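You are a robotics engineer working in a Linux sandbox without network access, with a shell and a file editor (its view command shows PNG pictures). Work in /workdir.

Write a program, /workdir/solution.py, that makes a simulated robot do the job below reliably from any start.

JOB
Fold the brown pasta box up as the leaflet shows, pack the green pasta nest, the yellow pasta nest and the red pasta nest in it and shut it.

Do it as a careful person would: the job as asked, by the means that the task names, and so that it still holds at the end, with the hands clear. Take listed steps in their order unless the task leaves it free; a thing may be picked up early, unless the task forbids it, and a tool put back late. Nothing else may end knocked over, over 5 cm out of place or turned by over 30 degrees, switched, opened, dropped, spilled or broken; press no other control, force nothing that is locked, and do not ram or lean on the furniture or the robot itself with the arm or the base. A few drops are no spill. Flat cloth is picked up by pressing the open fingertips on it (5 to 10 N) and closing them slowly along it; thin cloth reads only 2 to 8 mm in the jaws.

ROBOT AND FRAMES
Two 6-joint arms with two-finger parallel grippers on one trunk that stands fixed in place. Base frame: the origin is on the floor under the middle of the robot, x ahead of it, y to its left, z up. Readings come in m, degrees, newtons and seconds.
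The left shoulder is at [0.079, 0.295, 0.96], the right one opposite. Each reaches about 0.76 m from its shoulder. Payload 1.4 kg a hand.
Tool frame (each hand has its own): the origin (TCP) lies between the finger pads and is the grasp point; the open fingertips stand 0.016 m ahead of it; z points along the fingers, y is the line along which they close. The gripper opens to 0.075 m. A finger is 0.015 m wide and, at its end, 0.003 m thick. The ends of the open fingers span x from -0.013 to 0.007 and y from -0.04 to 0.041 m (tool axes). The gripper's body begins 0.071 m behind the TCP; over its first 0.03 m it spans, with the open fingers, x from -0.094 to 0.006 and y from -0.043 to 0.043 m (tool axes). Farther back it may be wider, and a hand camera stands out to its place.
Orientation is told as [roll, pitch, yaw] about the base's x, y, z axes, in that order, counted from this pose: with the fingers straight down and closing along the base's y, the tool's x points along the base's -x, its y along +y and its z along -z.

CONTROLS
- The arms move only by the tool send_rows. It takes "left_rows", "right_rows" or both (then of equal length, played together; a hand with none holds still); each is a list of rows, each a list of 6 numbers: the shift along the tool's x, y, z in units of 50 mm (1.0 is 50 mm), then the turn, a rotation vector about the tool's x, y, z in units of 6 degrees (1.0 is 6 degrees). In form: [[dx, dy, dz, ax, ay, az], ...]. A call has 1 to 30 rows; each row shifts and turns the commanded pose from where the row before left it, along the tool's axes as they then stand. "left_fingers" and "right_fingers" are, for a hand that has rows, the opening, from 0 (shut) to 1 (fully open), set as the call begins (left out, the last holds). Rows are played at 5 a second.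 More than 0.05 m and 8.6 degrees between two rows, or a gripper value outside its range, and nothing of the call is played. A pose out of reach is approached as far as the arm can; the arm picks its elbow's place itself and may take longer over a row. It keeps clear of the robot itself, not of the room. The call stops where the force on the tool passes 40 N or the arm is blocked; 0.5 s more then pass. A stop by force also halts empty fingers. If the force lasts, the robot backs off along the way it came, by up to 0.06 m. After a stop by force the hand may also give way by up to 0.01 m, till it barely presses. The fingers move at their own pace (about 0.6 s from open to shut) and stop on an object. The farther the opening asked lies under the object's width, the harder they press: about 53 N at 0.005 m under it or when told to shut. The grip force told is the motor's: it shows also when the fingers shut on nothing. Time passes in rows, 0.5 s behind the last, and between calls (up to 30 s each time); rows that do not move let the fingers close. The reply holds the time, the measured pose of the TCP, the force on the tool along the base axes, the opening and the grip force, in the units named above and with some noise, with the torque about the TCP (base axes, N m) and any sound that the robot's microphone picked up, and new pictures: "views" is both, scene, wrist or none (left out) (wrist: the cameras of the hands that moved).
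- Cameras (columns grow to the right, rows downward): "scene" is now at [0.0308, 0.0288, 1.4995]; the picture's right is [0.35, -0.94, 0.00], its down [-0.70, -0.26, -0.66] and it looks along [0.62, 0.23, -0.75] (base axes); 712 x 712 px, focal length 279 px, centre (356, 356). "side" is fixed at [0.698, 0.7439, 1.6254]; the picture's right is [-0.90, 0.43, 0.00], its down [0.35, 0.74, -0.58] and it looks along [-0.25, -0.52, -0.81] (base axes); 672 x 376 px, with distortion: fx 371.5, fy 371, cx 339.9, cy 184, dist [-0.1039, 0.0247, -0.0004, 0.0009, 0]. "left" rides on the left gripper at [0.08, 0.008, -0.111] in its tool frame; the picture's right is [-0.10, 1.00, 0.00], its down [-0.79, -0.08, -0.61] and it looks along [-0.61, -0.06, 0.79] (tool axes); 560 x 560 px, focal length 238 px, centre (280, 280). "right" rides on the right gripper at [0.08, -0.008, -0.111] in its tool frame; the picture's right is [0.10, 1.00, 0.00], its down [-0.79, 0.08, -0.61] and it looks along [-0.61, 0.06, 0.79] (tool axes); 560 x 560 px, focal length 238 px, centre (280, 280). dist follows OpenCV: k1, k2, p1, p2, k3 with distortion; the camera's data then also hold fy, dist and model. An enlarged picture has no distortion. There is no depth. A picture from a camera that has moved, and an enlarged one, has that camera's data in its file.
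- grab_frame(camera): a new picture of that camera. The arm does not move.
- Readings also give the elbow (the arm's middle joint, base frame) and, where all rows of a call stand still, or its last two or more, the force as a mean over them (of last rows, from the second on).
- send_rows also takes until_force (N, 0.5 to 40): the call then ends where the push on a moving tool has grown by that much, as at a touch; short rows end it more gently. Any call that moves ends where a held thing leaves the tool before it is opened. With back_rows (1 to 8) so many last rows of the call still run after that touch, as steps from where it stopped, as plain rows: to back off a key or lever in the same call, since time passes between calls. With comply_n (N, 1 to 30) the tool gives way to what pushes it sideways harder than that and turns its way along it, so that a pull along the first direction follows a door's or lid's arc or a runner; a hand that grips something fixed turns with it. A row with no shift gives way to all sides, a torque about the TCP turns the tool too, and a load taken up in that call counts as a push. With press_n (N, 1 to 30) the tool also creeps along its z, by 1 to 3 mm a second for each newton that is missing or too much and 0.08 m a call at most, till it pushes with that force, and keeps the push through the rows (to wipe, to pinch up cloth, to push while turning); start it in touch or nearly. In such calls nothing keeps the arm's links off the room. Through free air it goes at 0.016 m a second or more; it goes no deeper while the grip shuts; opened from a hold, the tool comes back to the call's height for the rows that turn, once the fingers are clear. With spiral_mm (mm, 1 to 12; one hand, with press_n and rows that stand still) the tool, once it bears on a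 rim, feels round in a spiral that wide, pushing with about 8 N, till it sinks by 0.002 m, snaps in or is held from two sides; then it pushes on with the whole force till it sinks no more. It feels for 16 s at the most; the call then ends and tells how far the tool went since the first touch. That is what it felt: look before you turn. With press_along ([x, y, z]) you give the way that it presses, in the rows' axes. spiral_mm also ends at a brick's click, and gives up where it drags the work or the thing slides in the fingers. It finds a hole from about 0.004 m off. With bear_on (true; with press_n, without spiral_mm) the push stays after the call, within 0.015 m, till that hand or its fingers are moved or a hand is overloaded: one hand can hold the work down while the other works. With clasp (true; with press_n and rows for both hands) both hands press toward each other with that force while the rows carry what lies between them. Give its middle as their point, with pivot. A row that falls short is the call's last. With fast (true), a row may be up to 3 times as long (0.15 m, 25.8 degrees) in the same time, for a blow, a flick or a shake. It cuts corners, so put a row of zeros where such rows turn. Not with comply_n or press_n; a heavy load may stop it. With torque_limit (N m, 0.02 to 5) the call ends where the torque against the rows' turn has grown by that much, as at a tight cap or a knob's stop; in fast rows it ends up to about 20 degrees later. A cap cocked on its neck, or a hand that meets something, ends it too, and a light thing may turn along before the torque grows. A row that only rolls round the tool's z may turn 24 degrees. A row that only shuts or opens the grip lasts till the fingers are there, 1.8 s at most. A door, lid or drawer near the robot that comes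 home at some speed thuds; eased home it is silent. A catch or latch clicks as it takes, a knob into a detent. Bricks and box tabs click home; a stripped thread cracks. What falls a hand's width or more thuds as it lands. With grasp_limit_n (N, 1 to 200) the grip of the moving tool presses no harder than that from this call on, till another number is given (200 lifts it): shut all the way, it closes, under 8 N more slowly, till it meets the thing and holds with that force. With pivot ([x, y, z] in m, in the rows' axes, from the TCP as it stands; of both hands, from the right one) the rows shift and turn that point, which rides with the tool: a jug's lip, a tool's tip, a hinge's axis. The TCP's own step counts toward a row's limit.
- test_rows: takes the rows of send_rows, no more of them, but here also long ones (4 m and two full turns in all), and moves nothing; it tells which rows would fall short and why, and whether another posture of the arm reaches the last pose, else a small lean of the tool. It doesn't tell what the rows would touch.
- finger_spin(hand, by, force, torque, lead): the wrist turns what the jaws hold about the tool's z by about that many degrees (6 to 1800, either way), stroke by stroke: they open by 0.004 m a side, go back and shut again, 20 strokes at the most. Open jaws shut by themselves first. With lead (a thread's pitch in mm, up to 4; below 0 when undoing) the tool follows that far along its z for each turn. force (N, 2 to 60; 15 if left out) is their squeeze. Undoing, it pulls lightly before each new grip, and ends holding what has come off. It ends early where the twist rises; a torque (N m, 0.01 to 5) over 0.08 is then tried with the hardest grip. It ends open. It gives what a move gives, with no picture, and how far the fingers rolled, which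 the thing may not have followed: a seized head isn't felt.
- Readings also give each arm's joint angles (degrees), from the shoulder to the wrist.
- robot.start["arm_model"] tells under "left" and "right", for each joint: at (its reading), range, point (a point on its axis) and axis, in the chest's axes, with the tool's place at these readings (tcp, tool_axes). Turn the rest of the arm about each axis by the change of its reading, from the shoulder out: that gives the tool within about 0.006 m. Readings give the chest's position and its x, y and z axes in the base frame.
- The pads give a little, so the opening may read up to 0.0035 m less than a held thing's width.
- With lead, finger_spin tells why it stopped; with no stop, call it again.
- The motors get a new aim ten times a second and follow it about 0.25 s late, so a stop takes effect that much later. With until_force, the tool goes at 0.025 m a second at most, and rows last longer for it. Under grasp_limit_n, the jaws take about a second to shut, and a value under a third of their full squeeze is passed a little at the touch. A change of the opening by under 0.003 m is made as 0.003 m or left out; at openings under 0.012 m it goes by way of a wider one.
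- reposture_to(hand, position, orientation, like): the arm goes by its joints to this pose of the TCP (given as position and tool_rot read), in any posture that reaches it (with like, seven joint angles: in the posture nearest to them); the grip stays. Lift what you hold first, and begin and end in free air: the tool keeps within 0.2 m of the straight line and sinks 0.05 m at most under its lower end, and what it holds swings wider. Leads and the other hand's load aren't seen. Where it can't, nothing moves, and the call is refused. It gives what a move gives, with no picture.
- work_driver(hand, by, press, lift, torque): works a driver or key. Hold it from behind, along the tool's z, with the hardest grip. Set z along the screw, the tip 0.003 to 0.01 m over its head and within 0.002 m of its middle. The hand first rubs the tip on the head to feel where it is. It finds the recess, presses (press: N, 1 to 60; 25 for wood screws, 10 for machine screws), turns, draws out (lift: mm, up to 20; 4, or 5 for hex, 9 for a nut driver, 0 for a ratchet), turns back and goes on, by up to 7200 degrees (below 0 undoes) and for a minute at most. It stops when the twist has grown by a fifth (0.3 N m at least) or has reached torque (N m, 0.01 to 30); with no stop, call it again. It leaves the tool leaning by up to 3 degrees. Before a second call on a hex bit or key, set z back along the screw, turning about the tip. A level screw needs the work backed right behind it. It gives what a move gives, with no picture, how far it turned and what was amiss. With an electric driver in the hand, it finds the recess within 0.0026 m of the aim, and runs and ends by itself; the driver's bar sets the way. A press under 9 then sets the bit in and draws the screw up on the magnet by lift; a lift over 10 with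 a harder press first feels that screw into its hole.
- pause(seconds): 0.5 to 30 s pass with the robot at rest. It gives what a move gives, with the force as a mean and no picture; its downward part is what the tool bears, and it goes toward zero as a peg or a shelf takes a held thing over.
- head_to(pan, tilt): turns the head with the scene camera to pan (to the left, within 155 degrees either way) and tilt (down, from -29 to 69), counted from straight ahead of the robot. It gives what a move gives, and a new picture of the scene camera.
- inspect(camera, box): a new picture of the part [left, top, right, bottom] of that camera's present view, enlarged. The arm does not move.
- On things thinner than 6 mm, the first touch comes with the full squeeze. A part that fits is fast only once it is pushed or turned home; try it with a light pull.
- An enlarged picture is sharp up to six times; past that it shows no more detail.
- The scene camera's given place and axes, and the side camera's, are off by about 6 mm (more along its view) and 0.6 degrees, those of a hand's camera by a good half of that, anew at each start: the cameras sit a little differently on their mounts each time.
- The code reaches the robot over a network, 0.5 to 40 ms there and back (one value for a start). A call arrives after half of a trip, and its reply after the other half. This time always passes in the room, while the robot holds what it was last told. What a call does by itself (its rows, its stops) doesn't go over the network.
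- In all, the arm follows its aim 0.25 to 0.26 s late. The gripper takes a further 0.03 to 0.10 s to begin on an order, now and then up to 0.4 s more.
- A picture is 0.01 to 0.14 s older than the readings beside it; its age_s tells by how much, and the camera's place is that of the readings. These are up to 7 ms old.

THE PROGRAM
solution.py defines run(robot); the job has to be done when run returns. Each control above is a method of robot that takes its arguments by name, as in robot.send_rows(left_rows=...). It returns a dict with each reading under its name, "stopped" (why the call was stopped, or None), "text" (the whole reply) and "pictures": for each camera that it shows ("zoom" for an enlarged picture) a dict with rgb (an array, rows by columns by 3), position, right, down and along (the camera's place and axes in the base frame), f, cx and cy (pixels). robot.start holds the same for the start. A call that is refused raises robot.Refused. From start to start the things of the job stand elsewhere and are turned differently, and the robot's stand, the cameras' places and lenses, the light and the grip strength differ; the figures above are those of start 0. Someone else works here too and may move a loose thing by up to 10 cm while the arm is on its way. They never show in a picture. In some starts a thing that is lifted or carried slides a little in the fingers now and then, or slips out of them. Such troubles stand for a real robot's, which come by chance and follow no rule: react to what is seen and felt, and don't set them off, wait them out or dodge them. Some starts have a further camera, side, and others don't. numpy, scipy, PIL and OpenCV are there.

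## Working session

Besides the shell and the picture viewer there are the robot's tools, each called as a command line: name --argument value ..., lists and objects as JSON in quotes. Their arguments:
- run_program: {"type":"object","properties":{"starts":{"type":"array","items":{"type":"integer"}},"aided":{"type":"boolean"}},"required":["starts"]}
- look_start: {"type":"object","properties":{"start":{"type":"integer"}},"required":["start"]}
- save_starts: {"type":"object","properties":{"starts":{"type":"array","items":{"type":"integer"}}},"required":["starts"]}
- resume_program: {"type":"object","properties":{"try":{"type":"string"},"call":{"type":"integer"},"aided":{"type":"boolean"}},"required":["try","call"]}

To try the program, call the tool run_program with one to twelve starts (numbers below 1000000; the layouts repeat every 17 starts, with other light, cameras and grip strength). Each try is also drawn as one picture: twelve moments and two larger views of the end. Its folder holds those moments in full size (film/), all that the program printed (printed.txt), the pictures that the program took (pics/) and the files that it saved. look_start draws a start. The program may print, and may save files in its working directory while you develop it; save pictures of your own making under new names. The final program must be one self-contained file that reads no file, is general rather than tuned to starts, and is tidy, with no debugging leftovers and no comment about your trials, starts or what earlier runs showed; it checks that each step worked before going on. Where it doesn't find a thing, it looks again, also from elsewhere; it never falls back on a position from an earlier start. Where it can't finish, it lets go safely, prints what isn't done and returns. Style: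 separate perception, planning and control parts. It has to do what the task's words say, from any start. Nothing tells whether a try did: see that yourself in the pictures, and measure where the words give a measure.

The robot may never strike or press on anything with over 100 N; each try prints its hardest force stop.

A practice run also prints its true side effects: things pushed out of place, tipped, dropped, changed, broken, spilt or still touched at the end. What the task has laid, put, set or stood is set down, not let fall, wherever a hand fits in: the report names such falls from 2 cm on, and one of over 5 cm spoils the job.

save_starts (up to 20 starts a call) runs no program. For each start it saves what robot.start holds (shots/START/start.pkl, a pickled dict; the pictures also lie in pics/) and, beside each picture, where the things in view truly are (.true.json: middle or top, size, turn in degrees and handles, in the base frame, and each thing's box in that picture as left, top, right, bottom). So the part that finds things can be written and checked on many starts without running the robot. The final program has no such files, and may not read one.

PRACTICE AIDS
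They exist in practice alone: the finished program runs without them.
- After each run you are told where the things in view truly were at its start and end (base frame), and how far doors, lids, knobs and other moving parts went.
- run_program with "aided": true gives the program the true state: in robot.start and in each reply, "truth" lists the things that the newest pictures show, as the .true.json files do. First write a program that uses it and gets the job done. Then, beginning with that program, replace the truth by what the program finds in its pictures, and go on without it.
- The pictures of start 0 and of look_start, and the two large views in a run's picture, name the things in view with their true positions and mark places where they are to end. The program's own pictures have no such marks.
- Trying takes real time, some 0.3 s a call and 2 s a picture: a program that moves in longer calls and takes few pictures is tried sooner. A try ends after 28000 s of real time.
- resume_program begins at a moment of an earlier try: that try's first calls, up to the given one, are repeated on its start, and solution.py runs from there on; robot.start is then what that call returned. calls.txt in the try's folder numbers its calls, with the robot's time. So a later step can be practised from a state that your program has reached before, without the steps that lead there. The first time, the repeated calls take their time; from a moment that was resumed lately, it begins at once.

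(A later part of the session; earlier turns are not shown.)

```bash
cd /workdir; cat src/b_shapes.py src/c_arm.py; cat dev/harness.py
```

```text
# ======================================================================================
# Model of the box
# ======================================================================================
# The box's frame has its origin under the middle of the base, +y toward the lid and +z up.

CARD = 2.6
WALL = 48.0
NEST_RADIUS, NEST_HEIGHT, BOARD = 27.0, 24.0, 9.0


class Block:
    """A convex outline (anticlockwise), drawn out from one height to another, at a pose."""

    def __init__(self, frame, outline, low, high):
        self.frame, self.outline, self.low, self.high = frame, np.array(outline, float), low, high
        along = unit(np.roll(self.outline, -1, 0) - self.outline)
        self.normals = along[:, ::-1] * [1, -1]

    def distance(self, points):
        local = (points - self.frame[:3, 3]) @ self.frame[:3, :3]
        across = (local[..., :2] @ self.normals.T - dot(self.outline, self.normals)).max(-1)
        upward = np.maximum(self.low - local[..., 2], local[..., 2] - self.high)
        return np.hypot(np.maximum(across, 0), np.maximum(upward, 0)) + np.minimum(np.maximum(across, upward), 0)

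    def hides(self, eye, points):
        """Which of the points the block hides from the eye."""
        eye = place(inverse(self.frame), eye)
        rays = place(inverse(self.frame), points) - eye
        normals = np.vstack([np.c_[self.normals, np.zeros(len(self.normals))], Z, -Z])
        room = np.r_[dot(self.outline, self.normals), self.high, -self.low] - normals @ eye
        rate = rays @ normals.T
        share = room / np.where(np.abs(rate) < 1e-9, 1e-9, rate)
        enter = np.where(rate < 0, share, 0).max(1)
        return np.maximum(enter, 0) < np.minimum(np.where(rate >= 0, share, 1).min(1), 1)


def rectangle(left, right, near, far):
    return [(left, near), (right, near), (right, far), (left, far)]


class Panel:
    """A panel of the flat blank: what it hangs on, its crease, the way it sticks out and its outline."""

    def __init__(self, parent, crease, outward, outline):
        self.parent, self.outline = parent, np.array(outline, float)
        self.crease, self.outward = np.array([*crease, CARD / 2]), np.array([*outward, 0.0])
        self.axis = np.cross(self.outward, Z)
        self.length = ((self.outline - crease) @ outward).max()
        self.rim = np.vstack([np.linspace((*a, 0), (*b, 0), int(np.linalg.norm(b - a) / 40) + 1, endpoint=False)
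                              for a, b in zip(self.outline, np.roll(self.outline, -1, 0))])

    def mirrored(self):
        flip = np.array([-1, 1])
        return Panel(self.parent.replace('right', 'left'), self.crease[:2] * flip, self.outward[:2] * flip,
                     self.outline[::-1] * flip)


def _panels():
    right = {
        'right side': Panel('base', (91.5, 0), (1, 0), rectangle(91.5, 139.5, -73.6, 73.6)),
        'right front ear': Panel('right side', (116, -73.2), (0, -1), [
            (94.5, -73.2), (94.5, -133.5), (127.5, -133.5), (137.5, -113.5), (137.5, -73.2)]),
        'right back ear': Panel('right side', (116, 73.2), (0, 1), [
            (94.5, 73.2), (137.5, 73.2), (137.5, 109.6), (127.5, 129.6), (94.5, 129.6)]),
        'right wing': Panel('lid', (87, 211), (1, 0), [
            (87, 131.5), (97, 136), (103, 140), (115, 156), (126.3, 176), (126.3, 247.5), (87, 262)])}
    return {
        'base': Panel(None, (0, 0), (0, 1), rectangle(-91.5, 91.5, -76.5, 76.5)),
        'front wall': Panel('base', (0, -76.5), (0, -1), rectangle(-92.3, 92.3, -124.5, -76.5)),
        'wall top': Panel('front wall', (0, -124.5), (0, -1), rectangle(-88.3, 88.3, -131.1, -124.5)),
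        'inner wall': Panel('wall top', (0, -131.1), (0, -1), [(-85.6, -178), (85.6, -178), (88.3, -131.1), (-88.3, -131.1)]),
        'back wall': Panel('base', (0, 76.5), (0, 1), rectangle(-91.5, 91.5, 76.5, 124.7)),
        'lid': Panel('back wall', (0, 124.7), (0, 1), rectangle(-87, 87, 124.7, 267.7)),
        'flap': Panel('lid', (0, 267.7), (0, 1), [(-81.4, 267.7), (81.4, 267.7), (69.7, 308.5), (-69.7, 308.5)]),
        **right, **{name.replace('right', 'left'): panel.mirrored() for name, panel in right.items()}}


PANELS = _panels()


class Box:
    """Where the box is, how far each of its creases is folded, and where on its base which nests stand."""

    def __init__(self, frame, angles=None, nests=None):
        self.frame, self.nests = frame, nests or {}
        self.angles = {name: 0.0 for name in PANELS} | (angles or {})

    def folded(self, angles):
        return Box(self.frame, self.angles | angles, self.nests)

    def at(self, frame):
        return Box(frame, self.angles, self.nests)

    def holding(self, nests):
        return Box(self.frame, self.angles, nests)

    def panel(self, name):
        """What carries a panel's points from the flat blank to their place in the room."""
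        panel = PANELS[name]
        if panel.parent is None:
            return self.frame
        return self.panel(panel.parent) @ swing(panel.crease, panel.axis, self.angles[name])

    def blocks(self):
        return ({name: Block(self.panel(name), panel.outline, 0, CARD) for name, panel in PANELS.items()}
                | {colour: nest_block(place(self.frame, (*spot, CARD))) for colour, spot in self.nests.items()})

    def rim(self, names=PANELS):
        """Points along the edges of the panels."""
        return np.vstack([place(self.panel(name), PANELS[name].rim) for name in names])


def nest_block(foot):
    angles = np.arange(0, 360, 45)
    return Block(pose(foot), (NEST_RADIUS + 2) * np.c_[cosd(angles), sind(angles)], 0, NEST_HEIGHT)


# ======================================================================================
# Shape of the robot
# ======================================================================================

PLATFORM = Block(np.eye(4), rectangle(-72, 160, -415, 415), 820, 900)
TIP = 16.0
FULL_GAP = 75.0


def _balls(first, last, count, radius):
    return np.c_[np.linspace(first, last, count), np.full(count, radius)]


def _finger():
    """Balls (x, y, z, radius) that fill a finger whose pad lies at y = 0."""
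    rows = []
    for z in (14.7, 11, 7, 2, -4, -10, -17, -24, -32, -40, -48):
        radius = np.interp(z, [-45, -8, 16], [11, 2.8, 1.25])
        back = np.interp(z, [-42, -34, -22, 7, 16], [-94, -65, -45, -13, -4])
        count = int((6 - back - 2 * radius) / max(5, 1.6 * radius)) + 2
        rows.append(_balls((back + radius, radius, z), (6 - radius, radius, z), count, radius))
    return np.vstack(rows)


FINGER = _finger()
PALM = np.vstack([_balls((x, -29, -70), (x, 29, -70), 4, 15) for x in np.linspace(-80, -8, 5)]
                 + [_balls((-44, 0, -105), (-44, 0, -150), 3, 34), _balls((0, 0, -115), (60, 0, -115), 5, 9),
                    [(82, 0, -113, 16)]])


def hand_balls(gap):
    """Balls that fill the gripper, in the tool's frame."""
    finger = FINGER + [0, gap / 2, 0, 0]
    return np.vstack([finger, finger * [1, -1, 1, 1], PALM])


def rough_hand(gap):
    """A few balls round the gripper, in the tool's frame."""
    half = np.array([(0, 2, 8, 9), (-9, 3, -8, 15), (-17, 6, -32, 23), (-58, 9, -48, 24)]) + [0, gap / 2, 0, 0]
    half = np.vstack([half, (-70, 20, -70, 30), (-18, 20, -70, 30)])
    return np.vstack([half, half * [1, -1, 1, 1], (-44, 0, -108, 35), (-44, 0, -145, 35), (15, 0, -115, 14), (45, 0, -115, 14),
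                      (82, 0, -113, 22)])


def carry(frames, balls):
    centres = place(frames, balls[:, :3])
    return np.concatenate([centres, np.broadcast_to(balls[:, 3:], centres.shape[:-1] + (1,))], -1)


def clearance(balls, blocks):
    """The least distance from the balls (..., n, 4) to any of the blocks."""
    return np.min([(block.distance(balls[..., :3]) - balls[..., 3]).min(-1) for block in blocks], 0)


def apart(a, b):
    """The least distance from the balls a (..., n, 4) to the balls b (k, 4)."""
    distances = cdist(a[..., :3].reshape(-1, 3), b[:, :3]) - b[:, 3]
    return (distances.min(1).reshape(a.shape[:-1]) - a[..., 3]).min(-1)


# ======================================================================================
# Model of an arm
# ======================================================================================

class Chain:
    """The six joints of an arm, as the robot describes them."""

    USED = [0, 1, 3, 4, 5, 6]

    def __init__(self, start, hand):
        model = start['arm_model'][hand]
        chest = np.array(start['chest position']) * 1000
        self.home = np.radians(model['at'])[self.USED]
        self.low, self.high = np.radians(model['range'])[self.USED].T
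        self.points = np.array(model['point'])[self.USED] * 1000 + chest
        self.axes = unit(np.array(model['axis'])[self.USED])
        self.tool = pose(np.array(model['tcp']) * 1000 + chest, nearest_rotation(np.array(model['tool_axes']).T))
        self.wrist = self.points[5] + self.axes[5] * dot(self.points[4] - self.points[5], self.axes[5])

    def links(self, q):
        """How each link has moved from its home pose: (..., 6, 4, 4)."""
        moved, out = np.eye(4), []
        for i in range(6):
            moved = moved @ swing(self.points[i], self.axes[i], np.degrees(q[..., i] - self.home[i]))
            out.append(moved)
        return np.stack(out, -3)

    def forward(self, q):
        return self.links(q)[..., 5, :, :] @ self.tool

    def joints(self, q):
        """A point on each joint's axis, and that axis."""
        links = self.links(q)
        return rotate(links[..., :3, :3], self.points) + links[..., :3, 3], rotate(links[..., :3, :3], self.axes)

    def balls(self, q):
        """Balls that fill the upper arm, the forearm and the wrist."""
        p, links = self.points, self.links(q)
        outward = unit(p[4] - self.wrist)
        parts = {1: _balls(p[1] + 90 * unit(p[2] - p[1]), p[2], 4, 55), 2: _balls(p[2] + 45 * Z, p[3], 7, 44),
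                 3: np.vstack([_balls(p[3], p[3] + 30 * outward, 2, 42), _balls(self.wrist, self.wrist + 64 * outward, 3, 41)])}
        return np.concatenate([carry(links[..., link, :, :], balls) for link, balls in parts.items()], -2)

    def torques(self, q, point, force):
        """The joint torques (N m) that make the tool push with a force at a point."""
        points, axes = self.joints(q)
        return dot(axes, np.cross(point[..., None, :] - points, np.asarray(force)[..., None, :])) / 1000

    def solve(self, tool):
        """Joint angles for tool poses. Beyond reach the elbow comes out past straight."""
        p, a = self.points, self.axes
        moved = tool @ inverse(self.tool)
        normal = a[1]
        wrist = place(moved, self.wrist) - p[0]
        outward = np.cross(normal, Z)
        d0 = angle_about(a[0], outward * np.sign(outward @ (self.wrist - p[0])), wrist)
        back = turn(a[0], -np.degrees(d0))
        wrist, rest = rotate(back, wrist) + p[0], back @ moved[..., :3, :3]
        aim = rotate(rest, a[5])
        d4 = (np.arcsin(np.clip(aim @ normal, -1, 1)) - np.arcsin(a[5] @ normal)) * np.sign(np.cross(a[4], a[5]) @ normal)
        tilt = turn(a[4], np.degrees(d4))
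        pitch = angle_about(normal, rotate(tilt, a[5]), aim)
        lean = turn(normal, np.degrees(pitch))
        d5 = angle_about(a[5], a[4], rotate(np.swapaxes(lean @ tilt, -1, -2) @ rest, a[4]))
        span = wrist - rotate(lean, self.wrist - p[3]) - p[1]
        upper, fore = p[2] - p[1], p[3] - p[2]
        cosine = (dot(span, span) - upper @ upper - fore @ fore) / (2 * np.sqrt((upper @ upper) * (fore @ fore)))
        bend = np.arccos(np.clip(cosine, -1, 1)) - np.clip(3 * (cosine - 1), 0, 1)
        bent = angle_about(normal, upper, fore)
        d2 = np.sign(bent) * bend - bent
        d1 = angle_about(normal, upper + rotate(turn(normal, np.degrees(d2)), fore), span)
        q = self.home + np.stack([d0, d1, d2, pitch - d1 - d2, d4, d5], -1)
        middle = (self.low + self.high) / 2
        return (q - middle + np.pi) % (2 * np.pi) - np.pi + middle

    def margin(self, q):
        """Degrees left to the nearest joint's end, or to a stretched elbow."""
        low = np.maximum(self.low, np.radians([-180, -180, 20, -180, -180, -180]))
        return np.degrees(np.minimum(q - low, self.high - q).min(-1))


class Arm:
    """An arm with what is known of how its true pose differs from its readings."""

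    STIFFNESS = np.array([310, 300, 300, 20, 18, 12.0])
    REST = np.radians([-50, -30, 108, 74, 90, 0])
    WATCH = np.radians([-32, -14, 101, 74, 48, -80])
    FRICTION = np.array([1.0, 1.5, 1.5, 0.12, 0.1, 0.1])
    GIVE = np.array([1.5, 1.1, 1.0, 7.5, 5.4, 10.0]) / 1000

    def __init__(self, start, hand):
        self.hand = hand
        self.chain = Chain(start, hand)
        self.offsets, self.shift, self.mount = np.zeros(6), np.zeros(3), np.zeros(6)
        self.camera = inverse(self.read_pose(start)) @ camera_pose(start['pictures'][hand])
        self.camera[:3, 3] = 80, 7.5 if hand == 'left' else -7.5, -111

    def read_pose(self, reply):
        rotation = Rotation.from_euler('xyz', reply[self.hand + '_tool_rot'], degrees=True).as_matrix()
        return pose(np.array(reply[self.hand + '_position']) * 1000, rotation * [-1, 1, -1])

    def read_joints(self, reply):
        return self.chain.solve(self.read_pose(reply))

    def sag(self, q):
        """How far the hand's weight bends the joints beyond what the motors read."""
        return self.GIVE * self.chain.torques(q, place(self.chain.forward(q), (-40, 0, -110)), (0, 0, -9.0))

    def true_joints(self, q, aim=None):
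        """The joints' true angles at readings q, with the motors aiming at aim."""
        torque = 0 if aim is None else self.STIFFNESS * (aim - q)
        return q + self.offsets + self.sag(q) - self.GIVE * torque

    def tool(self, q):
        return pose(self.shift) @ self.chain.forward(q)

    def solve(self, tool):
        return self.chain.solve(pose(-self.shift) @ tool)

    def eye(self, readings, aim):
        """The true pose of the hand's camera."""
        return self.tool(self.true_joints(readings, aim)) @ self.camera @ twist(self.mount)

    def outline(self, q, gap):
        """Balls round the arm and its hand."""
        return self.told_outline(q, gap) + [*self.shift, 0]

    def told_outline(self, aims, gap):
        """Balls round the arm where the robot takes it to be, as it keeps the arms clear of each other."""
        return np.concatenate([self.chain.balls(aims), carry(self.chain.forward(aims), rough_hand(gap))], -2)

    def aim(self, q, force=(0, 0, 0), spot=(0, 0, 0)):
        """What to tell the motors, so that the joints truly stand at q while the tool's spot pushes with the force."""
        tool = self.chain.forward(q)
        torque = self.chain.torques(q, tool[..., :3, 3] + rotate(tool[..., :3, :3], spot), force)
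        return q - self.offsets - self.sag(q) + torque * (1 / self.STIFFNESS + self.GIVE)

    def push(self, q, aim, spot):
        """The force with which the tool's spot pushes, as the motors' lag shows it."""
        levers = self.chain.torques(q, place(self.chain.forward(q), spot), np.eye(3)).T
        return np.linalg.lstsq(levers / self.FRICTION[:, None], self.STIFFNESS * (aim - q) / self.FRICTION, rcond=None)[0]


def camera_pose(picture):
    return pose(np.array(picture['position']) * 1000, nearest_rotation(np.c_[picture['right'], picture['down'], picture['along']]))


# ---------------------------------------------------------------- development harness
import pickle,time,traceback,os
np.set_printoptions(precision=1, suppress=True, linewidth=170)
_log=open('log.txt','w')
def log(*a): print(*a,file=_log,flush=True)
SHORT={'left side':'L','right side':'R','left front ear':'lf','right front ear':'rf','left back ear':'lb','right back ear':'rb','front wall':'F','wall top':'T','inner wall':'I','back wall':'B','lid':'D','flap':'P','left wing':'lw','right wing':'rw'}
TRUE={'lid flap':'flap','left lid wing':'left wing','right lid wing':'right wing'}
def yaw(f): return np.degrees(np.arctan2(f[1,0],f[0,0]))
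def fmt(v,k=0): return ','.join(f'{x:.{k}f}' for x in v)
def show(a): return ' '.join(f'{k}={a[n]:.0f}' for n,k in SHORT.items() if abs(a.get(n,0))>0.5)
class Dev:
    truth=False; fresh=[]; calls=0; angles={}; frame=None; tilt=0; nests={}; map=np.eye(4); looks=[]; job=None; step=0; t=0; spots={}; said=''; trace=[]; tag=None
class Proxy:
    def __init__(s,robot): s.last=''; s.r=robot; s.start=robot.start; s.Refused=robot.Refused; s.note(robot.start)
    def note(s,r):
        Dev.t=r.get('t',Dev.t)
        if 'truth' in r: Dev.fresh=Dev.fresh*(s.last=='inspect')+[TRUE.get(t['name'][16:],t['name'][16:]) for t in r['truth']]
        for t in r.get('truth',[]):
            n=t['name'][16:]; n=TRUE.get(n,n)
            if t['name']=='brown pasta box': Dev.frame=pose([t['centre'][0]*1000,t['centre'][1]*1000,750],turn(Z,t['yaw'])); Dev.tilt=t['tilt']
            elif t['name'].startswith('brown pasta box') and n in PANELS: Dev.angles[n]=t['now']
            elif t['name'].endswith('pasta nest'): Dev.nests[t['name'].split()[0]]=np.r_[np.array(t['centre'])*1000-12*Z,t['tilt']]
    def __getattr__(s,name):
        def call(**k):
            Dev.calls+=1; r=getattr(s.r,name)(**k); s.note(r); s.last=name
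            for l in r['text'].split('\n'):
                if 'heard' in l or 'out of reach' in l: log('   !!',l[:120])
            if r.get('stopped'): log('   STOP',Dev.calls,str(r['stopped'])[:90])
            return r
        return call
def true_box(box): return box if Dev.frame is None else Box(Dev.map@Dev.frame,dict(Dev.angles),box.nests)
def wrap(cls,name):
    def deco(f):
        old=getattr(cls,name); setattr(cls,name,lambda s,*a,**k:f(s,lambda:old(s,*a,**k),*a,**k))
    return deco
@wrap(Rig,'play')
def _(s,old,paths,pace=STEADY,gaps=None,**k):
    ok=old()
    if pace<FAST and s.box is not None:
        b=true_box(s.box); out=[]
        for h in paths:
            spot=Dev.spots.get(h,TIP*Z); out.append(f"{h[0]} {fmt(place(inverse(b.frame)@s.tool(h),spot))} F{fmt(b.frame[:3,:3].T@s.push(h,spot))} R{np.linalg.norm(s.reply[h+'_contact_force']):.0f}"+(f" g{s.gap(h):.0f}" if s.gap(h)>1.5 else ''))
        Dev.trace.append(dict(call=Dev.calls,tag=Dev.tag,frame=b.frame,angles=dict(Dev.angles),**{h:(s.read(h),s.aims[h],s.reply[h+'_contact_force'],s.reply[h+'_torque'],Dev.spots.get(h)) for h in paths}))
        now=show(Dev.angles).split()+([f'@{fmt(b.frame[:2,3])},{yaw(b.frame):.0f}']+[f'tilt{Dev.tilt}']*(Dev.tilt>0) if Dev.frame is not None else [])
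        log('     .',Dev.calls,' | '.join(out),'||',' '.join(x for x in now if x not in Dev.said)); Dev.said=now
    return ok
for _n in ('_lift','_hoist','_push','_roll','_squeeze','_lay','_lug','_carry','_slide'):
    @wrap(Hands,_n)
    def _(s,old,k,*a,**kw):
        Dev.spots[k.hand]=k.spot; log('    ',k.manner); return old()
@wrap(Hands,'perform')
def _(s,old,plan,check):
    for k in plan[::-1]: Dev.spots[k.hand]=k.spot
    d=lambda k:f"{k.manner}:{k.hand[0]}{k.cost:.1f} z({fmt((s.box.frame[:3,:3].T@k.tools[0,:3,2])*100)})x({fmt((s.box.frame[:3,:3].T@k.tools[0,:3,0])*10)})"
    log('  PLAN',' '.join(map(d,plan)),*([fmt(plan[0].boxes[-1].frame[:2,3]),round(yaw(plan[0].boxes[-1].frame))] if plan[0].manner in('lug','slide') else []))
    try: return old()
    except Mishap as e: log('  MISHAP',e); raise
@wrap(Hands,'withdraw')
def _(s,old): log('  withdraw'); old()
def record(kind,view,*a): Dev.looks.append((kind,Dev.calls-2*(kind=='box'),view.frame,view.f,view.centre,np.packbits(view.open),*a))
@wrap(Eyes,'zoom')
def _(s,old,*a): Dev.view=old(); return Dev.view
@wrap(Eyes,'from_hand')
def _(s,old,*a): Dev.view=old(); return Dev.view
@wrap(Eyes,'watch')
def _(s,old,hand,box):
    v=old(); raw=s.rig.arms[hand].eye(s.rig.read(hand),s.rig.aims[hand]); d=place(v.frame@inverse(raw),box.frame[:3,3])-box.frame[:3,3]
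    Dev.side.append((hand,Dev.calls,raw,v.f,v.centre,np.packbits(v.open))); Dev.note+=f' {hand[0]}{np.linalg.norm(d):.0f}/{agreement(v,box)[0]:.2f}'; return v
@wrap(Eyes,'find_box')
def _(s,old,box,worked,usual):
    t=time.process_time(); Dev.side=[]; Dev.note=''
    try: found,q=old()
    except Trouble:
        if not Dev.truth: raise
        found,q=box,0.3; log('  LOST')
    tb=true_box(found); stale={n:found.angles[n] for n in SHORT if n not in Dev.fresh}; tb=tb.folded(stale); pack=lambda b:(b.frame,b.angles,b.nests); record('box',Dev.view,pack(box),worked,pack(tb),pack(found),Dev.side[-2:])
    e=inverse(tb.frame)@found.frame; bad={n:found.angles[n]-tb.angles[n] for n in SHORT if abs(found.angles[n]-tb.angles[n])>2.5}
    log(f'  LOOK #{Dev.calls} t={Dev.t:.0f} q={q:.2f}{Dev.note} @{fmt(found.frame[:2,3])},{yaw(found.frame):.0f} err {fmt(e[:2,3],1)},{yaw(e):.1f} [{show(bad)}] cpu {time.process_time()-t:.0f}:',show(tb.angles),*(['stale',*map(SHORT.get,stale)] if 0<len(stale)<14 else []))
    if Dev.truth=='big':
        fix={n:tb.angles[n] for n,v in bad.items() if abs(v)>15 and n not in FRONT[1:]}; far=np.linalg.norm(e[:2,3])>5 or abs(yaw(e))>3
        if fix or far: log('  REPAIR',show(fix),far); found=tb if far or 'front wall' in fix else found.folded(fix)
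    elif Dev.truth: found=tb if np.linalg.norm(e[:2,3])>4 or abs(yaw(e))>2 else tb.at(found.frame)
    return found,q
@wrap(Job,'check_box')
def _(s,old):
    try: old()
    finally: log(f'    check {agreement(Dev.view,s.box)[0]:.2f}/{s.quality:.2f}')
@wrap(Job,'check_nest')
def _(s,old,colour,hand):
    try: d=old(); log('    nest off',d); return d
    finally: record('nest',Dev.view,colour,s.loose[colour],{c:place(Dev.map,p[:3]) for c,p in Dev.nests.items()})
@wrap(Job,'look_for_nests')
def _(s,old):
    if Dev.step==0 and Dev.frame is not None: Dev.map=s.box.frame@inverse(Dev.frame)
    old(); all_=s.loose|{c:place(s.box.frame,(*p,CARD)) for c,p in s.box.nests.items()}
    log(f'  NESTS #{Dev.calls}',*[f"{c} {fmt(s.box.nests.get(c,p))}"+(f" err {fmt(p-place(Dev.map,Dev.nests[c][:3]))}"+(f" tilt{Dev.nests[c][3]}" if Dev.nests[c][3] else '') if c in Dev.nests else '')+';' for c,p in all_.items()])
    checkpoint(s)
@wrap(Job,'look')
def _(s,old,*a): old(); checkpoint(s)
def plain(b): return dict(vars(b))
def checkpoint(j):
    h=j.hands; os.makedirs('ck',exist_ok=True)
    pickle.dump(dict(step=Dev.step,map=Dev.map,arms={n:(a.offsets,a.shift,a.mount) for n,a in h.arms.items()},start=Dev.start,aims=h.aims,clicks=h.clicks,box=(h.box.frame,h.box.angles,h.box.nests),
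        skews=j.eyes.skews,eyes=(j.eyes.error,{k:(v if k!='rgb' else np.zeros(v.shape[:2]+(0,),'u1')) for k,v in j.eyes.picture.items()}),table=(j.table.height,plain(j.table.top),[plain(b) for b in j.table.tall],[plain(b) for b in j.table.low]),
        job={k:v for k,v in vars(j).items() if k not in('hands','eyes','table')}),open(f'ck/{Dev.calls}.pkl','wb'))
    pickle.dump(Dev.looks,open('looks.pkl','wb'))
def make(cls,d): o=cls.__new__(cls); vars(o).update(d); return o
def restore(p,path):
    c=pickle.load(open(path,'rb')); now=p.start; Dev.start=c['start']; p.start=Dev.start|{'pictures':{h:v|{'rgb':np.zeros((560,560,0),'u1')} for h,v in Dev.start['pictures'].items()}}; j=Job(p); h=j.hands; h.reply=now
    for n,a in h.arms.items(): a.offsets,a.shift,a.mount=c['arms'][n]
    h.aims,h.clicks,h.box=c['aims'],c['clicks'],Box(*c['box']); j.eyes.error,j.eyes.picture=c['eyes']; j.eyes.skews=c.get('skews',j.eyes.skews); vars(j).update(c['job'])
    t=c['table']; j.table=make(Table,dict(height=t[0],top=make(Block,t[1]),tall=[make(Block,b) for b in t[2]],low=[make(Block,b) for b in t[3]])); h.planner=Planner(h.arms,j.table); j.mind_nests()
    Dev.map,Dev.step,Dev.calls=c['map'],c['step'],int(os.path.basename(path)[:-4])
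    if 'left_position' not in now: h.reply=p.pause(seconds=0.5)
    return j
def develop(robot,truth=True,resume=None,first=None,last=99,extra=None):
    Dev.truth=truth; p=Proxy(robot)
    if resume: j=restore(p,resume)
    else:
        Dev.start={k:v for k,v in robot.start.items() if k not in('pictures','truth')}|{'pictures':{h:{k:v for k,v in robot.start['pictures'][h].items() if k!='rgb'} for h in HANDS}}; j=Job(p)
    Dev.job=j
    try:
        for i,(name,step) in enumerate(j.steps()):
            if (Dev.step if first is None else first)<=i<=last:
                Dev.step=i; log(f'== {i} {name} t={Dev.t:.0f}'); step()
        if extra: extra(j)
        log('DONE',f't={Dev.t:.0f} cpu={time.process_time():.0f}')
    except (Trouble,Mishap) as e: log('TROUBLE',e); j.let_go()
    except Exception: log('CRASH',traceback.format_exc()[-900:])
    pickle.dump(Dev.trace,open('trace.pkl','wb'))
    pickle.dump(Dev.looks,open('looks.pkl','wb'))
```

```bash
cd /workdir; ls runs | tail -12; grep -n "== shutting" runs/065_start17/log.txt; awk '/== shutting/{f=1} f' runs/065_start17/log.txt | cut -c1-230 | head -90
```

```text
063_start0
063_start14
063_start3
063_start9
064_start11
064_start14
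064_start17
064_start24
065_start14
065_start17
065_start19
065_start28
```

```bash
cd /workdir; awk '/== 16/{f=1} f' runs/065_start17/log.txt | sed 's/L=.*rb=[0-9]*//; s/stale.*//' | cut -c1-200 | head -70; echo ------; awk '/== 16/{f=1} f' runs/065_start19/log.txt | sed 's/L=.*rb=[0-9]*//; s/stale.*//' | cut -c1-200 | head -40
```

```text
== 16 shutting the lid t=1049
  PLAN lug:l0.2 z(0,-0,-100)x(-0,10,0) 489,102 47
     lug
    check 0.28/0.35
     . 500 l -92,31,-6 F-0,0,3 R1 g44 || D=8
     . 501 l -93,32,-7 F-0,0,5 R7 g2 || 
     . 502 l -94,29,-8 F-0,-0,4 R7 g2 || @490,103,48
     . 503 l -93,35,-11 F-1,-1,8 R5 g44 || 
     . 504 l -94,39,22 F-1,-0,9 R2 g44 || 
  LOOK #508 t=1068 q=0.34 l3/0.35 r15/0.38 @489,103,48 err -1.0,0.7,0.3 [P=-3] cpu 1:  F=88 T=79 I=95 B=43 D=8 P=52 lw=96 rw=93 
  PLAN shut:l0.1 z(-0,-77,-64)x(-10,-0,0) hold:r0.8 z(59,33,-74)x(-6,8,-1) hold:r0.6 z(59,0,-81)x(-8,-2,-6)
    check 0.26/0.34
     . 511 r -3,-80,33 F2,1,-0 R5 || 
     . 513 l 1,19,77 F0,-0,-4 R7 g75 | r -4,-80,32 F1,2,-0 R7 || B=91 D=66 P=50 @489,103,48
     . 516 r 2,-90,96 F2,0,1 R9 | l 1,20,75 F0,2,-1 R3 g75 || B=90 D=68 P=49
     . 517 r 1,-84,84 F1,1,1 R10 | l 2,21,74 F0,2,-0 R5 g75 || D=69 P=53
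     . 518 r 2,-78,77 F0,1,1 R5 | l 2,19,72 F0,2,1 R4 g75 || D=72 P=58 @487,105,48
     . 519 r 0,-70,71 F-0,2,1 R8 | l 1,16,70 F0,2,2 R4 g75 || lb=90 B=86 D=80 P=59 @484,108,48
     . 520 r 3,-66,69 F0,4,-0 R4 | l 0,16,67 F0,1,2 R4 g75 || lb=89 rb=89 D=83 @481,110,48
     . 521 r 2,-67,62 F2,3,-3 R2 | l -1,14,59 F0,1,2 R8 g75 || B=87 D=87 P=47 @479,112,49
     . 522 r 1,-64,57 F1,2,-2 R4 | l 1,13,56 F-0,-3,-8 R18 g75 || lb=90 rb=90 B=88 D=89 P=23
     . 523 r 3,-58,56 F1,2,-2 R2 | l 0,13,55 F0,-1,-16 R26 g75 || lb=92 rb=92 F=89 B=89 P=11 @482,108,48
     . 524 l 1,12,55 F1,-1,-20 R27 g75 || lb=93 rb=93 F=90 B=91 D=88 P=10 @485,104,48
     . 525 r 3,-85,63 F-0,1,-1 R8 || 
     . 526 l 1,12,55 F2,4,-15 R20 g75 || @488,100,48
     . 527 l -1,13,54 F2,5,-20 R24 g75 || @489,100,48
     . 528 l 0,45,108 F1,7,8 R5 g75 || lb=92 rb=91 B=88 D=84 P=30 @490,97,47
  LOOK #532 t=1117 q=0.37 l3/-0.01 r15/0.33 @491,97,47 err -0.4,0.3,0.1 [lb=6 P=-3] cpu 2:  F=89 T=80 I=98 B=52 D=52 P=31 lw=95 rw=93 
  PLAN shut:l0.0 z(0,-77,-64)x(-10,-0,0) hold:r1.0 z(59,43,-69)x(-6,8,0) hold:r0.6 z(59,-0,-81)x(-8,-2,-6)
    check 0.24/0.37
     . 535 r -5,-80,29 F2,0,-0 R3 || lb=89 rb=89 B=52 D=52 P=31 lw=95 @491,97,47
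   STOP 537 stopped in row 11 (left hand): the force on the tool passed its limit at 41 N (the reading
     . 537 l -1,54,117 F0,0,0 R7 g75 | r 9,-76,24 F0,0,0 R8 || lb=97 rb=96 B=64 D=61 rw=92 @524,64,51
  MISHAP stopped in row 11 (left hand): the force on the tool passed its limit at 41 N (the readings are from after the stop); the commanded pose is now the measured one
  withdraw
     . 538 l 2,66,153 F3,11,12 R2 g75 || B=56 D=55 @517,69,51
     . 539 r -13,-85,71 F4,-2,-3 R9 || B=58 D=56 @509,73,50
  LOOK #547 t=1139 q=0.37 l10/0.39 r20/0.35 l6/0.39 r17/0.36 @509,73,50 err -0.6,-0.0,-0.3 [] cpu 9:  F=89 T=72 I=100 B=52 D=52 P=31 lw=95 rw=92 
  PLAN lug:r0.5 z(45,0,-89)x(-9,0,-5) 469,73 50
     lug
    check 0.18/0.37
  MISHAP the box is not where it was
  withdraw
     . 550 r -31,-61,38 F4,-4,-7 R6 g56 || lb=92 rb=91 B=52 D=52
     . 551 r -47,-62,92 F5,-3,-7 R6 g56 || 
  LOOK #555 t=1160 q=0.37 l6/0.41 r17/0.37 @509,73,50 err -0.6,-0.1,-0.3 [] cpu 1:  F=89 T=77 I=97 B=52 D=52 P=31 lw=95 rw=92 
  PLAN lug:r1.2 z(59,0,-81)x(-8,0,-6) 469,73 35
     lug
    check 0.23/0.37
     . 558 r 14,-59,9 F4,-3,-8 R8 g45 || 
     . 559 r 17,-71,9 F5,-3,-8 R6 g10 || rb=90 T=82 B=50 @500,78,50 tilt1
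     . 560 r 18,-72,12 F10,-2,-14 R7 g10 || @463,75,36
     . 561 r 16,-72,12 F9,-2,-13 R6 g45 || B=49 @464,75,36
     . 562 r -12,-67,51 F9,-2,-13 R7 g45 || D=50
  LOOK #571 t=1180 q=0.35 l5/0.37 r16/0.11 l8/0.37 r16/0.05 @462,79,36 err 0.6,4.5,-0.1 [lb=3 rb=5 B=7 D=-6 rw=-4] cpu 8:  F=83 T=81 I=97 B=49 D=50 P=31 lw=95 rw=92 
  PLAN shut:l0.0 z(-0,-77,-64)x(-10,-0,0) hold:r0.4 z(21,40,-89)x(0,9,4) hold:r0.2 z(41,8,-91)x(-9,-1,-4)
    check 0.09/0.35
  MISHAP the box is not where it was
  withdraw
   !! right hand out of reach, approached as far as the arm can: row 3 (row 3: the arm can't take that pose from this posture;
     . 574 r -10,-76,61 F0,0,0 R5 || @463,77,36
  LOOK #578 t=1198 q=0.29 l9/0.40 r16/0.10 @463,81,36 err 1.9,3.7,0.2 [rb=5 B=4 D=-4 rw=-3] cpu 2:  F=92 T=78 I=101 B=49 D=50 P=31 lw=95 rw=92 
  PLAN shut:l0.4 z(-21,-75,-63)x(-10,2,1) hold:r0.5 z(21,40,-89)x(0,9,4) hold:r0.4 z(41,0,-91)x(-9,2,-4)
    check 0.11/0.29
  MISHAP the box is not where it was
  withdraw
     . 581 r 1,-96,95 F1,0,-1 R3 || 
  LOOK #585 t=1212 q=0.28 l9/0.43 r20/0.26 @461,83,36 err 1.0,5.9,0.5 [B=3 D=-3 lw=-3] cpu 2:  F=91 T=82 I=98 B=49 D=50 P=31 lw=95 rw=92 
  REPAIR  True
  PLAN shut:l0.5 z(-0,-77,-64)x(-10,-0,0) hold:r1.2 z(59,43,-69)x(-6,8,0) hold:r0.6 z(41,-0,-91)x(-9,-2,-4)
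------
== 16 shutting the lid t=1018
  PLAN shut:l0.5 z(41,-70,-59)x(-9,-3,-3) hold:r0.1 z(-0,53,-85)x(-10,0,0) hold:r0.1 z(21,9,-97)x(-10,-2,-2)
    check 0.34/0.37
     . 481 r 2,-86,31 F-1,3,-4 R5 || 
     . 483 l 4,29,82 F4,-16,-19 R4 g75 | r 4,-78,33 F-0,3,-2 R1 || lb=90 T=81 B=90 D=60 @383,45,1
     . 485 r -8,-93,95 F-1,-1,2 R5 | l 3,29,81 F4,-15,-19 R4 g75 || @384,45,1
     . 486 r -10,-87,83 F-1,1,0 R2 | l 3,29,80 F3,-15,-18 R4 g75 || D=61 P=60
     . 487 r -10,-82,74 F-0,3,2 R9 | l 4,29,80 F3,-15,-18 R5 g75 || B=89 D=63 P=73 @384,46,1
     . 488 r -10,-75,68 F-0,4,2 R9 | l 4,29,80 F4,-16,-18 R6 g75 || P=88
     . 489 r -11,-66,64 F-0,5,1 R9 | l 4,29,80 F4,-16,-19 R6 g75 || P=102
     . 490 r -11,-71,53 F-0,7,2 R6 | l 3,27,75 F3,-16,-20 R13 g75 || lb=89 B=87 D=69 P=96
     . 491 r -12,-68,49 F-0,5,1 R6 | l 4,25,66 F0,-10,-18 R14 g75 || rb=89 F=89 B=86 D=81 P=92 @384,47,2
     . 492 r -4,-59,50 F-1,1,3 R6 | l 3,24,51 F-1,-6,-18 R8 g75 || lb=90 rb=90 F=90 T=82 I=97 B=88 D=95 P=84 rw=95 @380,52,3
     . 493 l 4,21,51 F2,-11,-29 R19 g75 || lb=91 rb=92 B=91 D=92 P=88
     . 494 r -2,-88,52 F-1,-2,5 R3 || @380,51,3
     . 495 l 3,21,51 F3,-12,-31 R19 g75 || @381,50,3
     . 496 l 3,21,49 F2,-8,-32 R25 g75 || lb=94 rb=94 @381,49,3
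     . 497 l 11,59,107 F-1,-5,-7 R2 g75 || lb=90 rb=90 B=88 D=95 P=84 lw=92 @382,48,3
  LOOK #501 t=1062 q=0.33 l12/0.38 r6/0.38 @380,48,3 err -2.5,-0.7,-0.1 [rb=8 D=-4] cpu 2:  F=90 T=82 I=98 B=88 D=95 P=59 lw=92 rw=95 
DONE t=1062 cpu=128
```

```bash
cd /workdir; cat dev/margin.py dev/margins.sh dev/looks.py dev/sub.py dev/ck.py; grep -n "reposture" dev/*.py | head; cat dev/dry.py; cat dev/dall.sh v.sh
```

```text
"""margin.py part nparts globs... : merit terms of right and wrong fits -> /tmp/margin<part>.pkl"""
import sys,time; A=sys.argv[1:]; sys.argv=sys.argv[:1]
exec(open('/workdir/dev/looks.py').read())
if os.environ.get('X'): exec(open(os.environ['X']).read())
out=[]
cs=[c for c in cases(*A[2:]) if c['worked']]; runs=sorted({c['run'] for c in cs})
for c in [c for c in cs if runs.index(c['run'])%int(A[1])==int(A[0])]:
    vs=c['views'](); tb=c['truth']; fit=locate(vs[0],tb,24,8); fit=fit.at(level(fit.frame,c['expected'].frame[2,3]))
    for k,v in enumerate(vs[1:]): raw=v.frame; v.frame=raw@SK.get((c['run'],k),np.eye(4)); v.frame=aligned(v,fit); SK[c['run'],k]=inverse(raw)@v.frame
    cards=[card_map(v,c['expected'].at(fit.frame)) for v in vs]
    terms=lambda b:np.array([sum(likeness(v,b) for v in vs),sum((k*silhouette(v,b)).sum()/30 for v,k in zip(vs,cards))])
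    for names in c['worked']:
        fs=[refine(vs,g,PINNED,(3,2,1.3),dict.fromkeys(names,4))[0] for g in [fit]+search_angles(vs,fit,names)]
        bad=[f for f in fs if np.abs(f.rim()-fs[0].rim()).max()>12]
        if bad: t=terms(fs[0]); out.append((c['run'],c['call'],names,show({n:fs[0].angles[n] for n in names}),[(show({n:f.angles[n] for n in names}),t-terms(f)) for f in bad],agreement(vs[0],fit)[0]))
pickle.dump(out,open(f'/tmp/margin{A[0]}.pkl','wb'))
#!/bin/bash
cd /workdir; (python dev/margin.py 0 2 "$@" & python dev/margin.py 1 2 "$@"; wait)
python - <<'P'
import pickle,numpy as np
o=pickle.load(open('/tmp/margin0.pkl','rb'))+pickle.load(open('/tmp/margin1.pkl','rb'))
print(len(o),'mean q',round(np.mean([x[5] for x in o]),3),'min q',round(min(x[5] for x in o),3))
for w in (0,0.5,1):
    m=sorted((min((d[0]+w*d[1],n) for n,d in x[4]),x[0][-10:],x[1],x[3]) for x in o)
    print('w',w,'; '.join(f'{a[0]:.0f} {r[:3]}{r[9:]}#{c} {t}>{a[1]}' if 0 else f'{a[0]:.0f} s{r[-2:]}#{c} {t}>{a[1]}' for a,r,c,t in m[:8]),'| q25',round(m[len(m)//4][0][0]))
P
"""offline tracker data: cases(glob) -> list of dict(run,call,views(),expected,worked,truth)"""
exec(open('/workdir/dev/ck.py').read())
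def mkview(p,r):
    v=View.__new__(View); v.rgb=cv2.imread(p)[...,::-1].copy(); v.frame,v.f,v.centre=r[2:5]; v.open=np.unpackbits(r[5])[:v.rgb[...,0].size].reshape(v.rgb.shape[:2]); return v
def cases(*patterns,kind='box'):
    out=[]
    for d in sorted(x for p in patterns for x in glob.glob('/workdir/runs/'+p)):
        if not os.path.exists(d+'/looks.pkl'): continue
        calls=[int(l.split()[0]) for l in open(d+'/calls.txt') if l.split()[-1]=='inspect']; pics=sorted(glob.glob(d+'/pics/*zoom.png'),key=lambda p:int(os.path.basename(p).split('_')[0])); m=dict(zip(calls[::-1],pics[::-1]))
        for r in pickle.load(open(d+'/looks.pkl','rb')):
            if r[0]==kind and r[1] in m:
                rs=[r]+(list(r[10]) if len(r)>10 else [])
                out.append(dict(run=os.path.basename(d),call=r[1]+2*(len(r)>10),views=lambda rs=rs,m=m:[mkview(m[x[1]],x) for x in rs],expected=Box(*r[6]),worked=r[7],truth=Box(*r[8])))
    return out
SK={}
def track(c,vs,expected=None,worked=None):
    box=expected or c['expected']; fit=locate(vs[0],box,24,8); fit=fit.at(level(fit.frame,box.frame[2,3]))
    for k,v in enumerate(vs[1:]): raw=v.frame; v.frame=raw@SK.get((c['run'],k),np.eye(4)); v.frame=aligned(v,fit); SK[c['run'],k]=inverse(raw)@v.frame
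    if worked is None: worked=[tuple(FRONT) if w==tuple(FRONT[::2]) else w for w in c['worked']]
    return refine(vs[:1],follow(vs,fit,c['worked'] if worked is None else worked),ON_TABLE,(2,1.3))[0]
def draw(view,box,size=None):
    im=view.rgb.copy(); im[view.open==0]//=2; _,m,h=OUTLINE.seen(view,box); s=view.support(m-h,m+h,1)
    for p,c in zip(view.project(m),s): cv2.circle(im,p.round().astype(int).tolist(),1,(0,0,255) if c>0 else (255,0,0),-1)
    return im if size is None else cv2.resize(im,(size,size),interpolation=cv2.INTER_AREA)
def sheet(ims,cols,path='/tmp/g.png'):
    ims=ims+[ims[0]*0]*(-len(ims)%cols); cv2.imwrite(path,np.vstack([np.hstack(ims[i:i+cols]) for i in range(0,len(ims),cols)])[...,::-1])
def errs(found,tb,lim=4): return {n:found.angles[n]-tb.angles[n] for n in SHORT if abs(found.angles[n]-tb.angles[n])>lim}
if __name__=='__main__' and len(sys.argv)>1:
    cs=cases(*sys.argv[1:]); bad=0
    for c in cs:
        vs=c['views'](); v=vs[0]; f=track(c,vs); e=inverse(c['truth'].frame)@f.frame; er=errs(f,c['truth'],4)
        if f.angles['inner wall']>75: er.pop('wall top',0); er.pop('inner wall',0)
        if er or np.linalg.norm(e[:2,3])>3: bad+=1; print(c['run'],c['call'],f'q={agreement(v,f)[0]:.2f} err',fmt(e[:2,3]),f'[{show(er)}] like',*[f'{likeness(v,f):.0f}/{likeness(v,c["truth"].at(f.frame)):.0f}' for v in vs],flush=True)
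    print(bad,'of',len(cs))
def sub(f,*pairs):
    f='/workdir/'+(f if '/' in f else 'src/'+f); s=open(f).read()
    for a,b in zip(pairs[::2],pairs[1::2]):
        assert s.count(a)==1,(f,a,s.count(a)); s=s.replace(a,b)
    open(f,'w').write(s)
import os,glob,pickle,sys
os.chdir('/tmp/w')
for f in sorted(glob.glob('/workdir/src/[a-y]_*.py'))+['/workdir/dev/harness.py']: exec(compile(open(f).read(),f,'exec'))
def V(*a): return np.array(a,float)
def loadck(path):
    c=pickle.load(open(path,'rb')); arms={h:Arm(c['start'],h) for h in HANDS}
    for n,a in arms.items(): a.offsets,a.shift,a.mount=c['arms'][n]
    t=c['table']; table=make(Table,dict(height=t[0],top=make(Block,t[1]),tall=[make(Block,b) for b in t[2]],low=[make(Block,b) for b in t[3]]))
    pl=Planner(arms,table); pl.nests=[nest_block(p) for p in c["job"]["loose"].values()]; return pl,Box(*c['box']),c
"""Kinematic dry run: dry.py N... (layouts)"""
import os,sys,glob,pickle; os.makedirs(d:=f'/tmp/dry{sys.argv[1]}',exist_ok=True); os.chdir(d)
for f in sorted(glob.glob('/workdir/src/[a-y]_*.py'))+['/workdir/dev/harness.py']+os.environ.get('X','').split(): exec(compile(open(f).read(),f,'exec'))
L=pickle.load(open('/workdir/dev/layouts.pkl','rb'))
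class Fake:
    Refused=KeyError
    def __init__(s,S): s.start=S; s.r=dict(S,stopped=None,text=''); s.a={h:Arm(S,h) for h in HANDS}; s.T={h:s.a[h].read_pose(S) for h in HANDS}
    def out(s,dt):
        s.r=dict(s.r,t=s.r['t']+dt)
        for h,T in s.T.items(): s.r[h+'_position']=T[:3,3]/1000; s.r[h+'_tool_rot']=Rotation.from_matrix(T[:3,:3]*[-1,1,-1]).as_euler('xyz',degrees=True)
        return s.r
    def send_rows(s,**k):
        for h in HANDS:
            for r in k.get(h+'_rows',[]):
                assert np.linalg.norm(r[:3])<=1 and np.linalg.norm(r[3:])*6<8.6,r
                s.T[h]=s.T[h]@twist(np.array(r)*np.r_[[50]*3,[np.radians(6)]*3]); n=len(k[h+'_rows'])
            if h+'_fingers' in k: s.r[h+'_finger_gap']=max(k[h+'_fingers']*0.075,0.054*(k['grasp_limit_n']==6))
        return s.out(0.5+0.2*n)
    def pause(s,seconds): return s.out(seconds)
def prepare(j):
    h=j.hands; h.go({k:Arm.REST for k in HANDS},FAST); h.box,j.table,n=L[N]; h.planner=Planner(h.arms,j.table); j.loose={c:p-24*Z for c,p in n.items()}; j.mind_nests()
    for hand in HANDS:
        for q in h.planner.lookouts(hand,j.box,8,h.outline(other(hand))): h.travel(hand,q,FULL_GAP)
        h.park(Arm.REST)
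Job.prepare=prepare; Job.check_box=lambda j:None; Job.check_nest=lambda j,*a:np.zeros(3); Job.look_for_nests=lambda j:j.mind_nests()
Eyes.find_box=lambda e,box,*a:(box.folded({n:np.float64(v) for n,v in box.angles.items()}),0.4); Rig.push=lambda *a:np.zeros(3); checkpoint=lambda j:None
@wrap(Hands,'perform')
def _(s,old,plan,check):
    keep=Arm.STIFFNESS,Arm.GIVE; Arm.STIFFNESS=keep[0]*1e3; Arm.GIVE=keep[1]*0
    try: old()
    finally: Arm.STIFFNESS,Arm.GIVE=keep
    if plan[-1].manner=='roll': s.clicks=2
    if plan[0].manner=='carry':
        j=Dev.job; c=min(j.loose,key=lambda c:np.linalg.norm(j.loose[c]-plan[0].points[0])); p=plan[0].points[-1].copy(); p[2]=j.table.floor(p); j.loose[c]=p
        if in_box(s.box,p): del j.loose[c]; s.box=s.box.holding(s.box.nests|{c:place(inverse(s.box.frame),p)[:2]})
for N in map(int,sys.argv[1:]):
    _log=open(f'/tmp/dry{N}.txt','w'); Dev.step=Dev.calls=0; t=time.time(); develop(Fake(pickle.load(open(f'/workdir/shots/{N}/start.pkl','rb'))),**eval('dict(%s)'%os.environ.get('A','')))
    ls=open(f'/tmp/dry{N}.txt').read().split('\n'); step=''
    print(N,f'calls {Dev.calls} real {time.time()-t:.0f}',end=': ')
    for i,l in enumerate(ls):
        if l.startswith('=='): step=l.split(' t=')[0][3:]
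        if 'MISHAP' in l or 'TROUBLE' in l or 'DONE' in l or 'withdraw' in l: print(f'[{step}]',l.strip(),end='; ')
        if 'CRASH' in l: print('\n'.join([x for x in ls[i:] if x.strip(' ^~')][-3:]))
    print(flush=True)
#!/bin/bash
# all layouts, dry, two at a time
cd /workdir; (python dev/dry.py 0 2 4 6 8 10 12 14 16 > /tmp/da.txt 2>&1 &  python dev/dry.py 1 3 5 7 9 11 13 15 > /tmp/db.txt 2>&1; wait); sort -n /tmp/da.txt /tmp/db.txt | cut -c1-200
#!/bin/bash
# v.sh RUN : short view of a log
grep -v '^     \.' /workdir/runs/$1/log.txt | grep -v '^     [a-z]*$' | grep -v check | sed 's/ z([^ ]*//g; s/ err [^ ]*//; s/ cpu [0-9]*//' | cut -c1-${2:-130}
```

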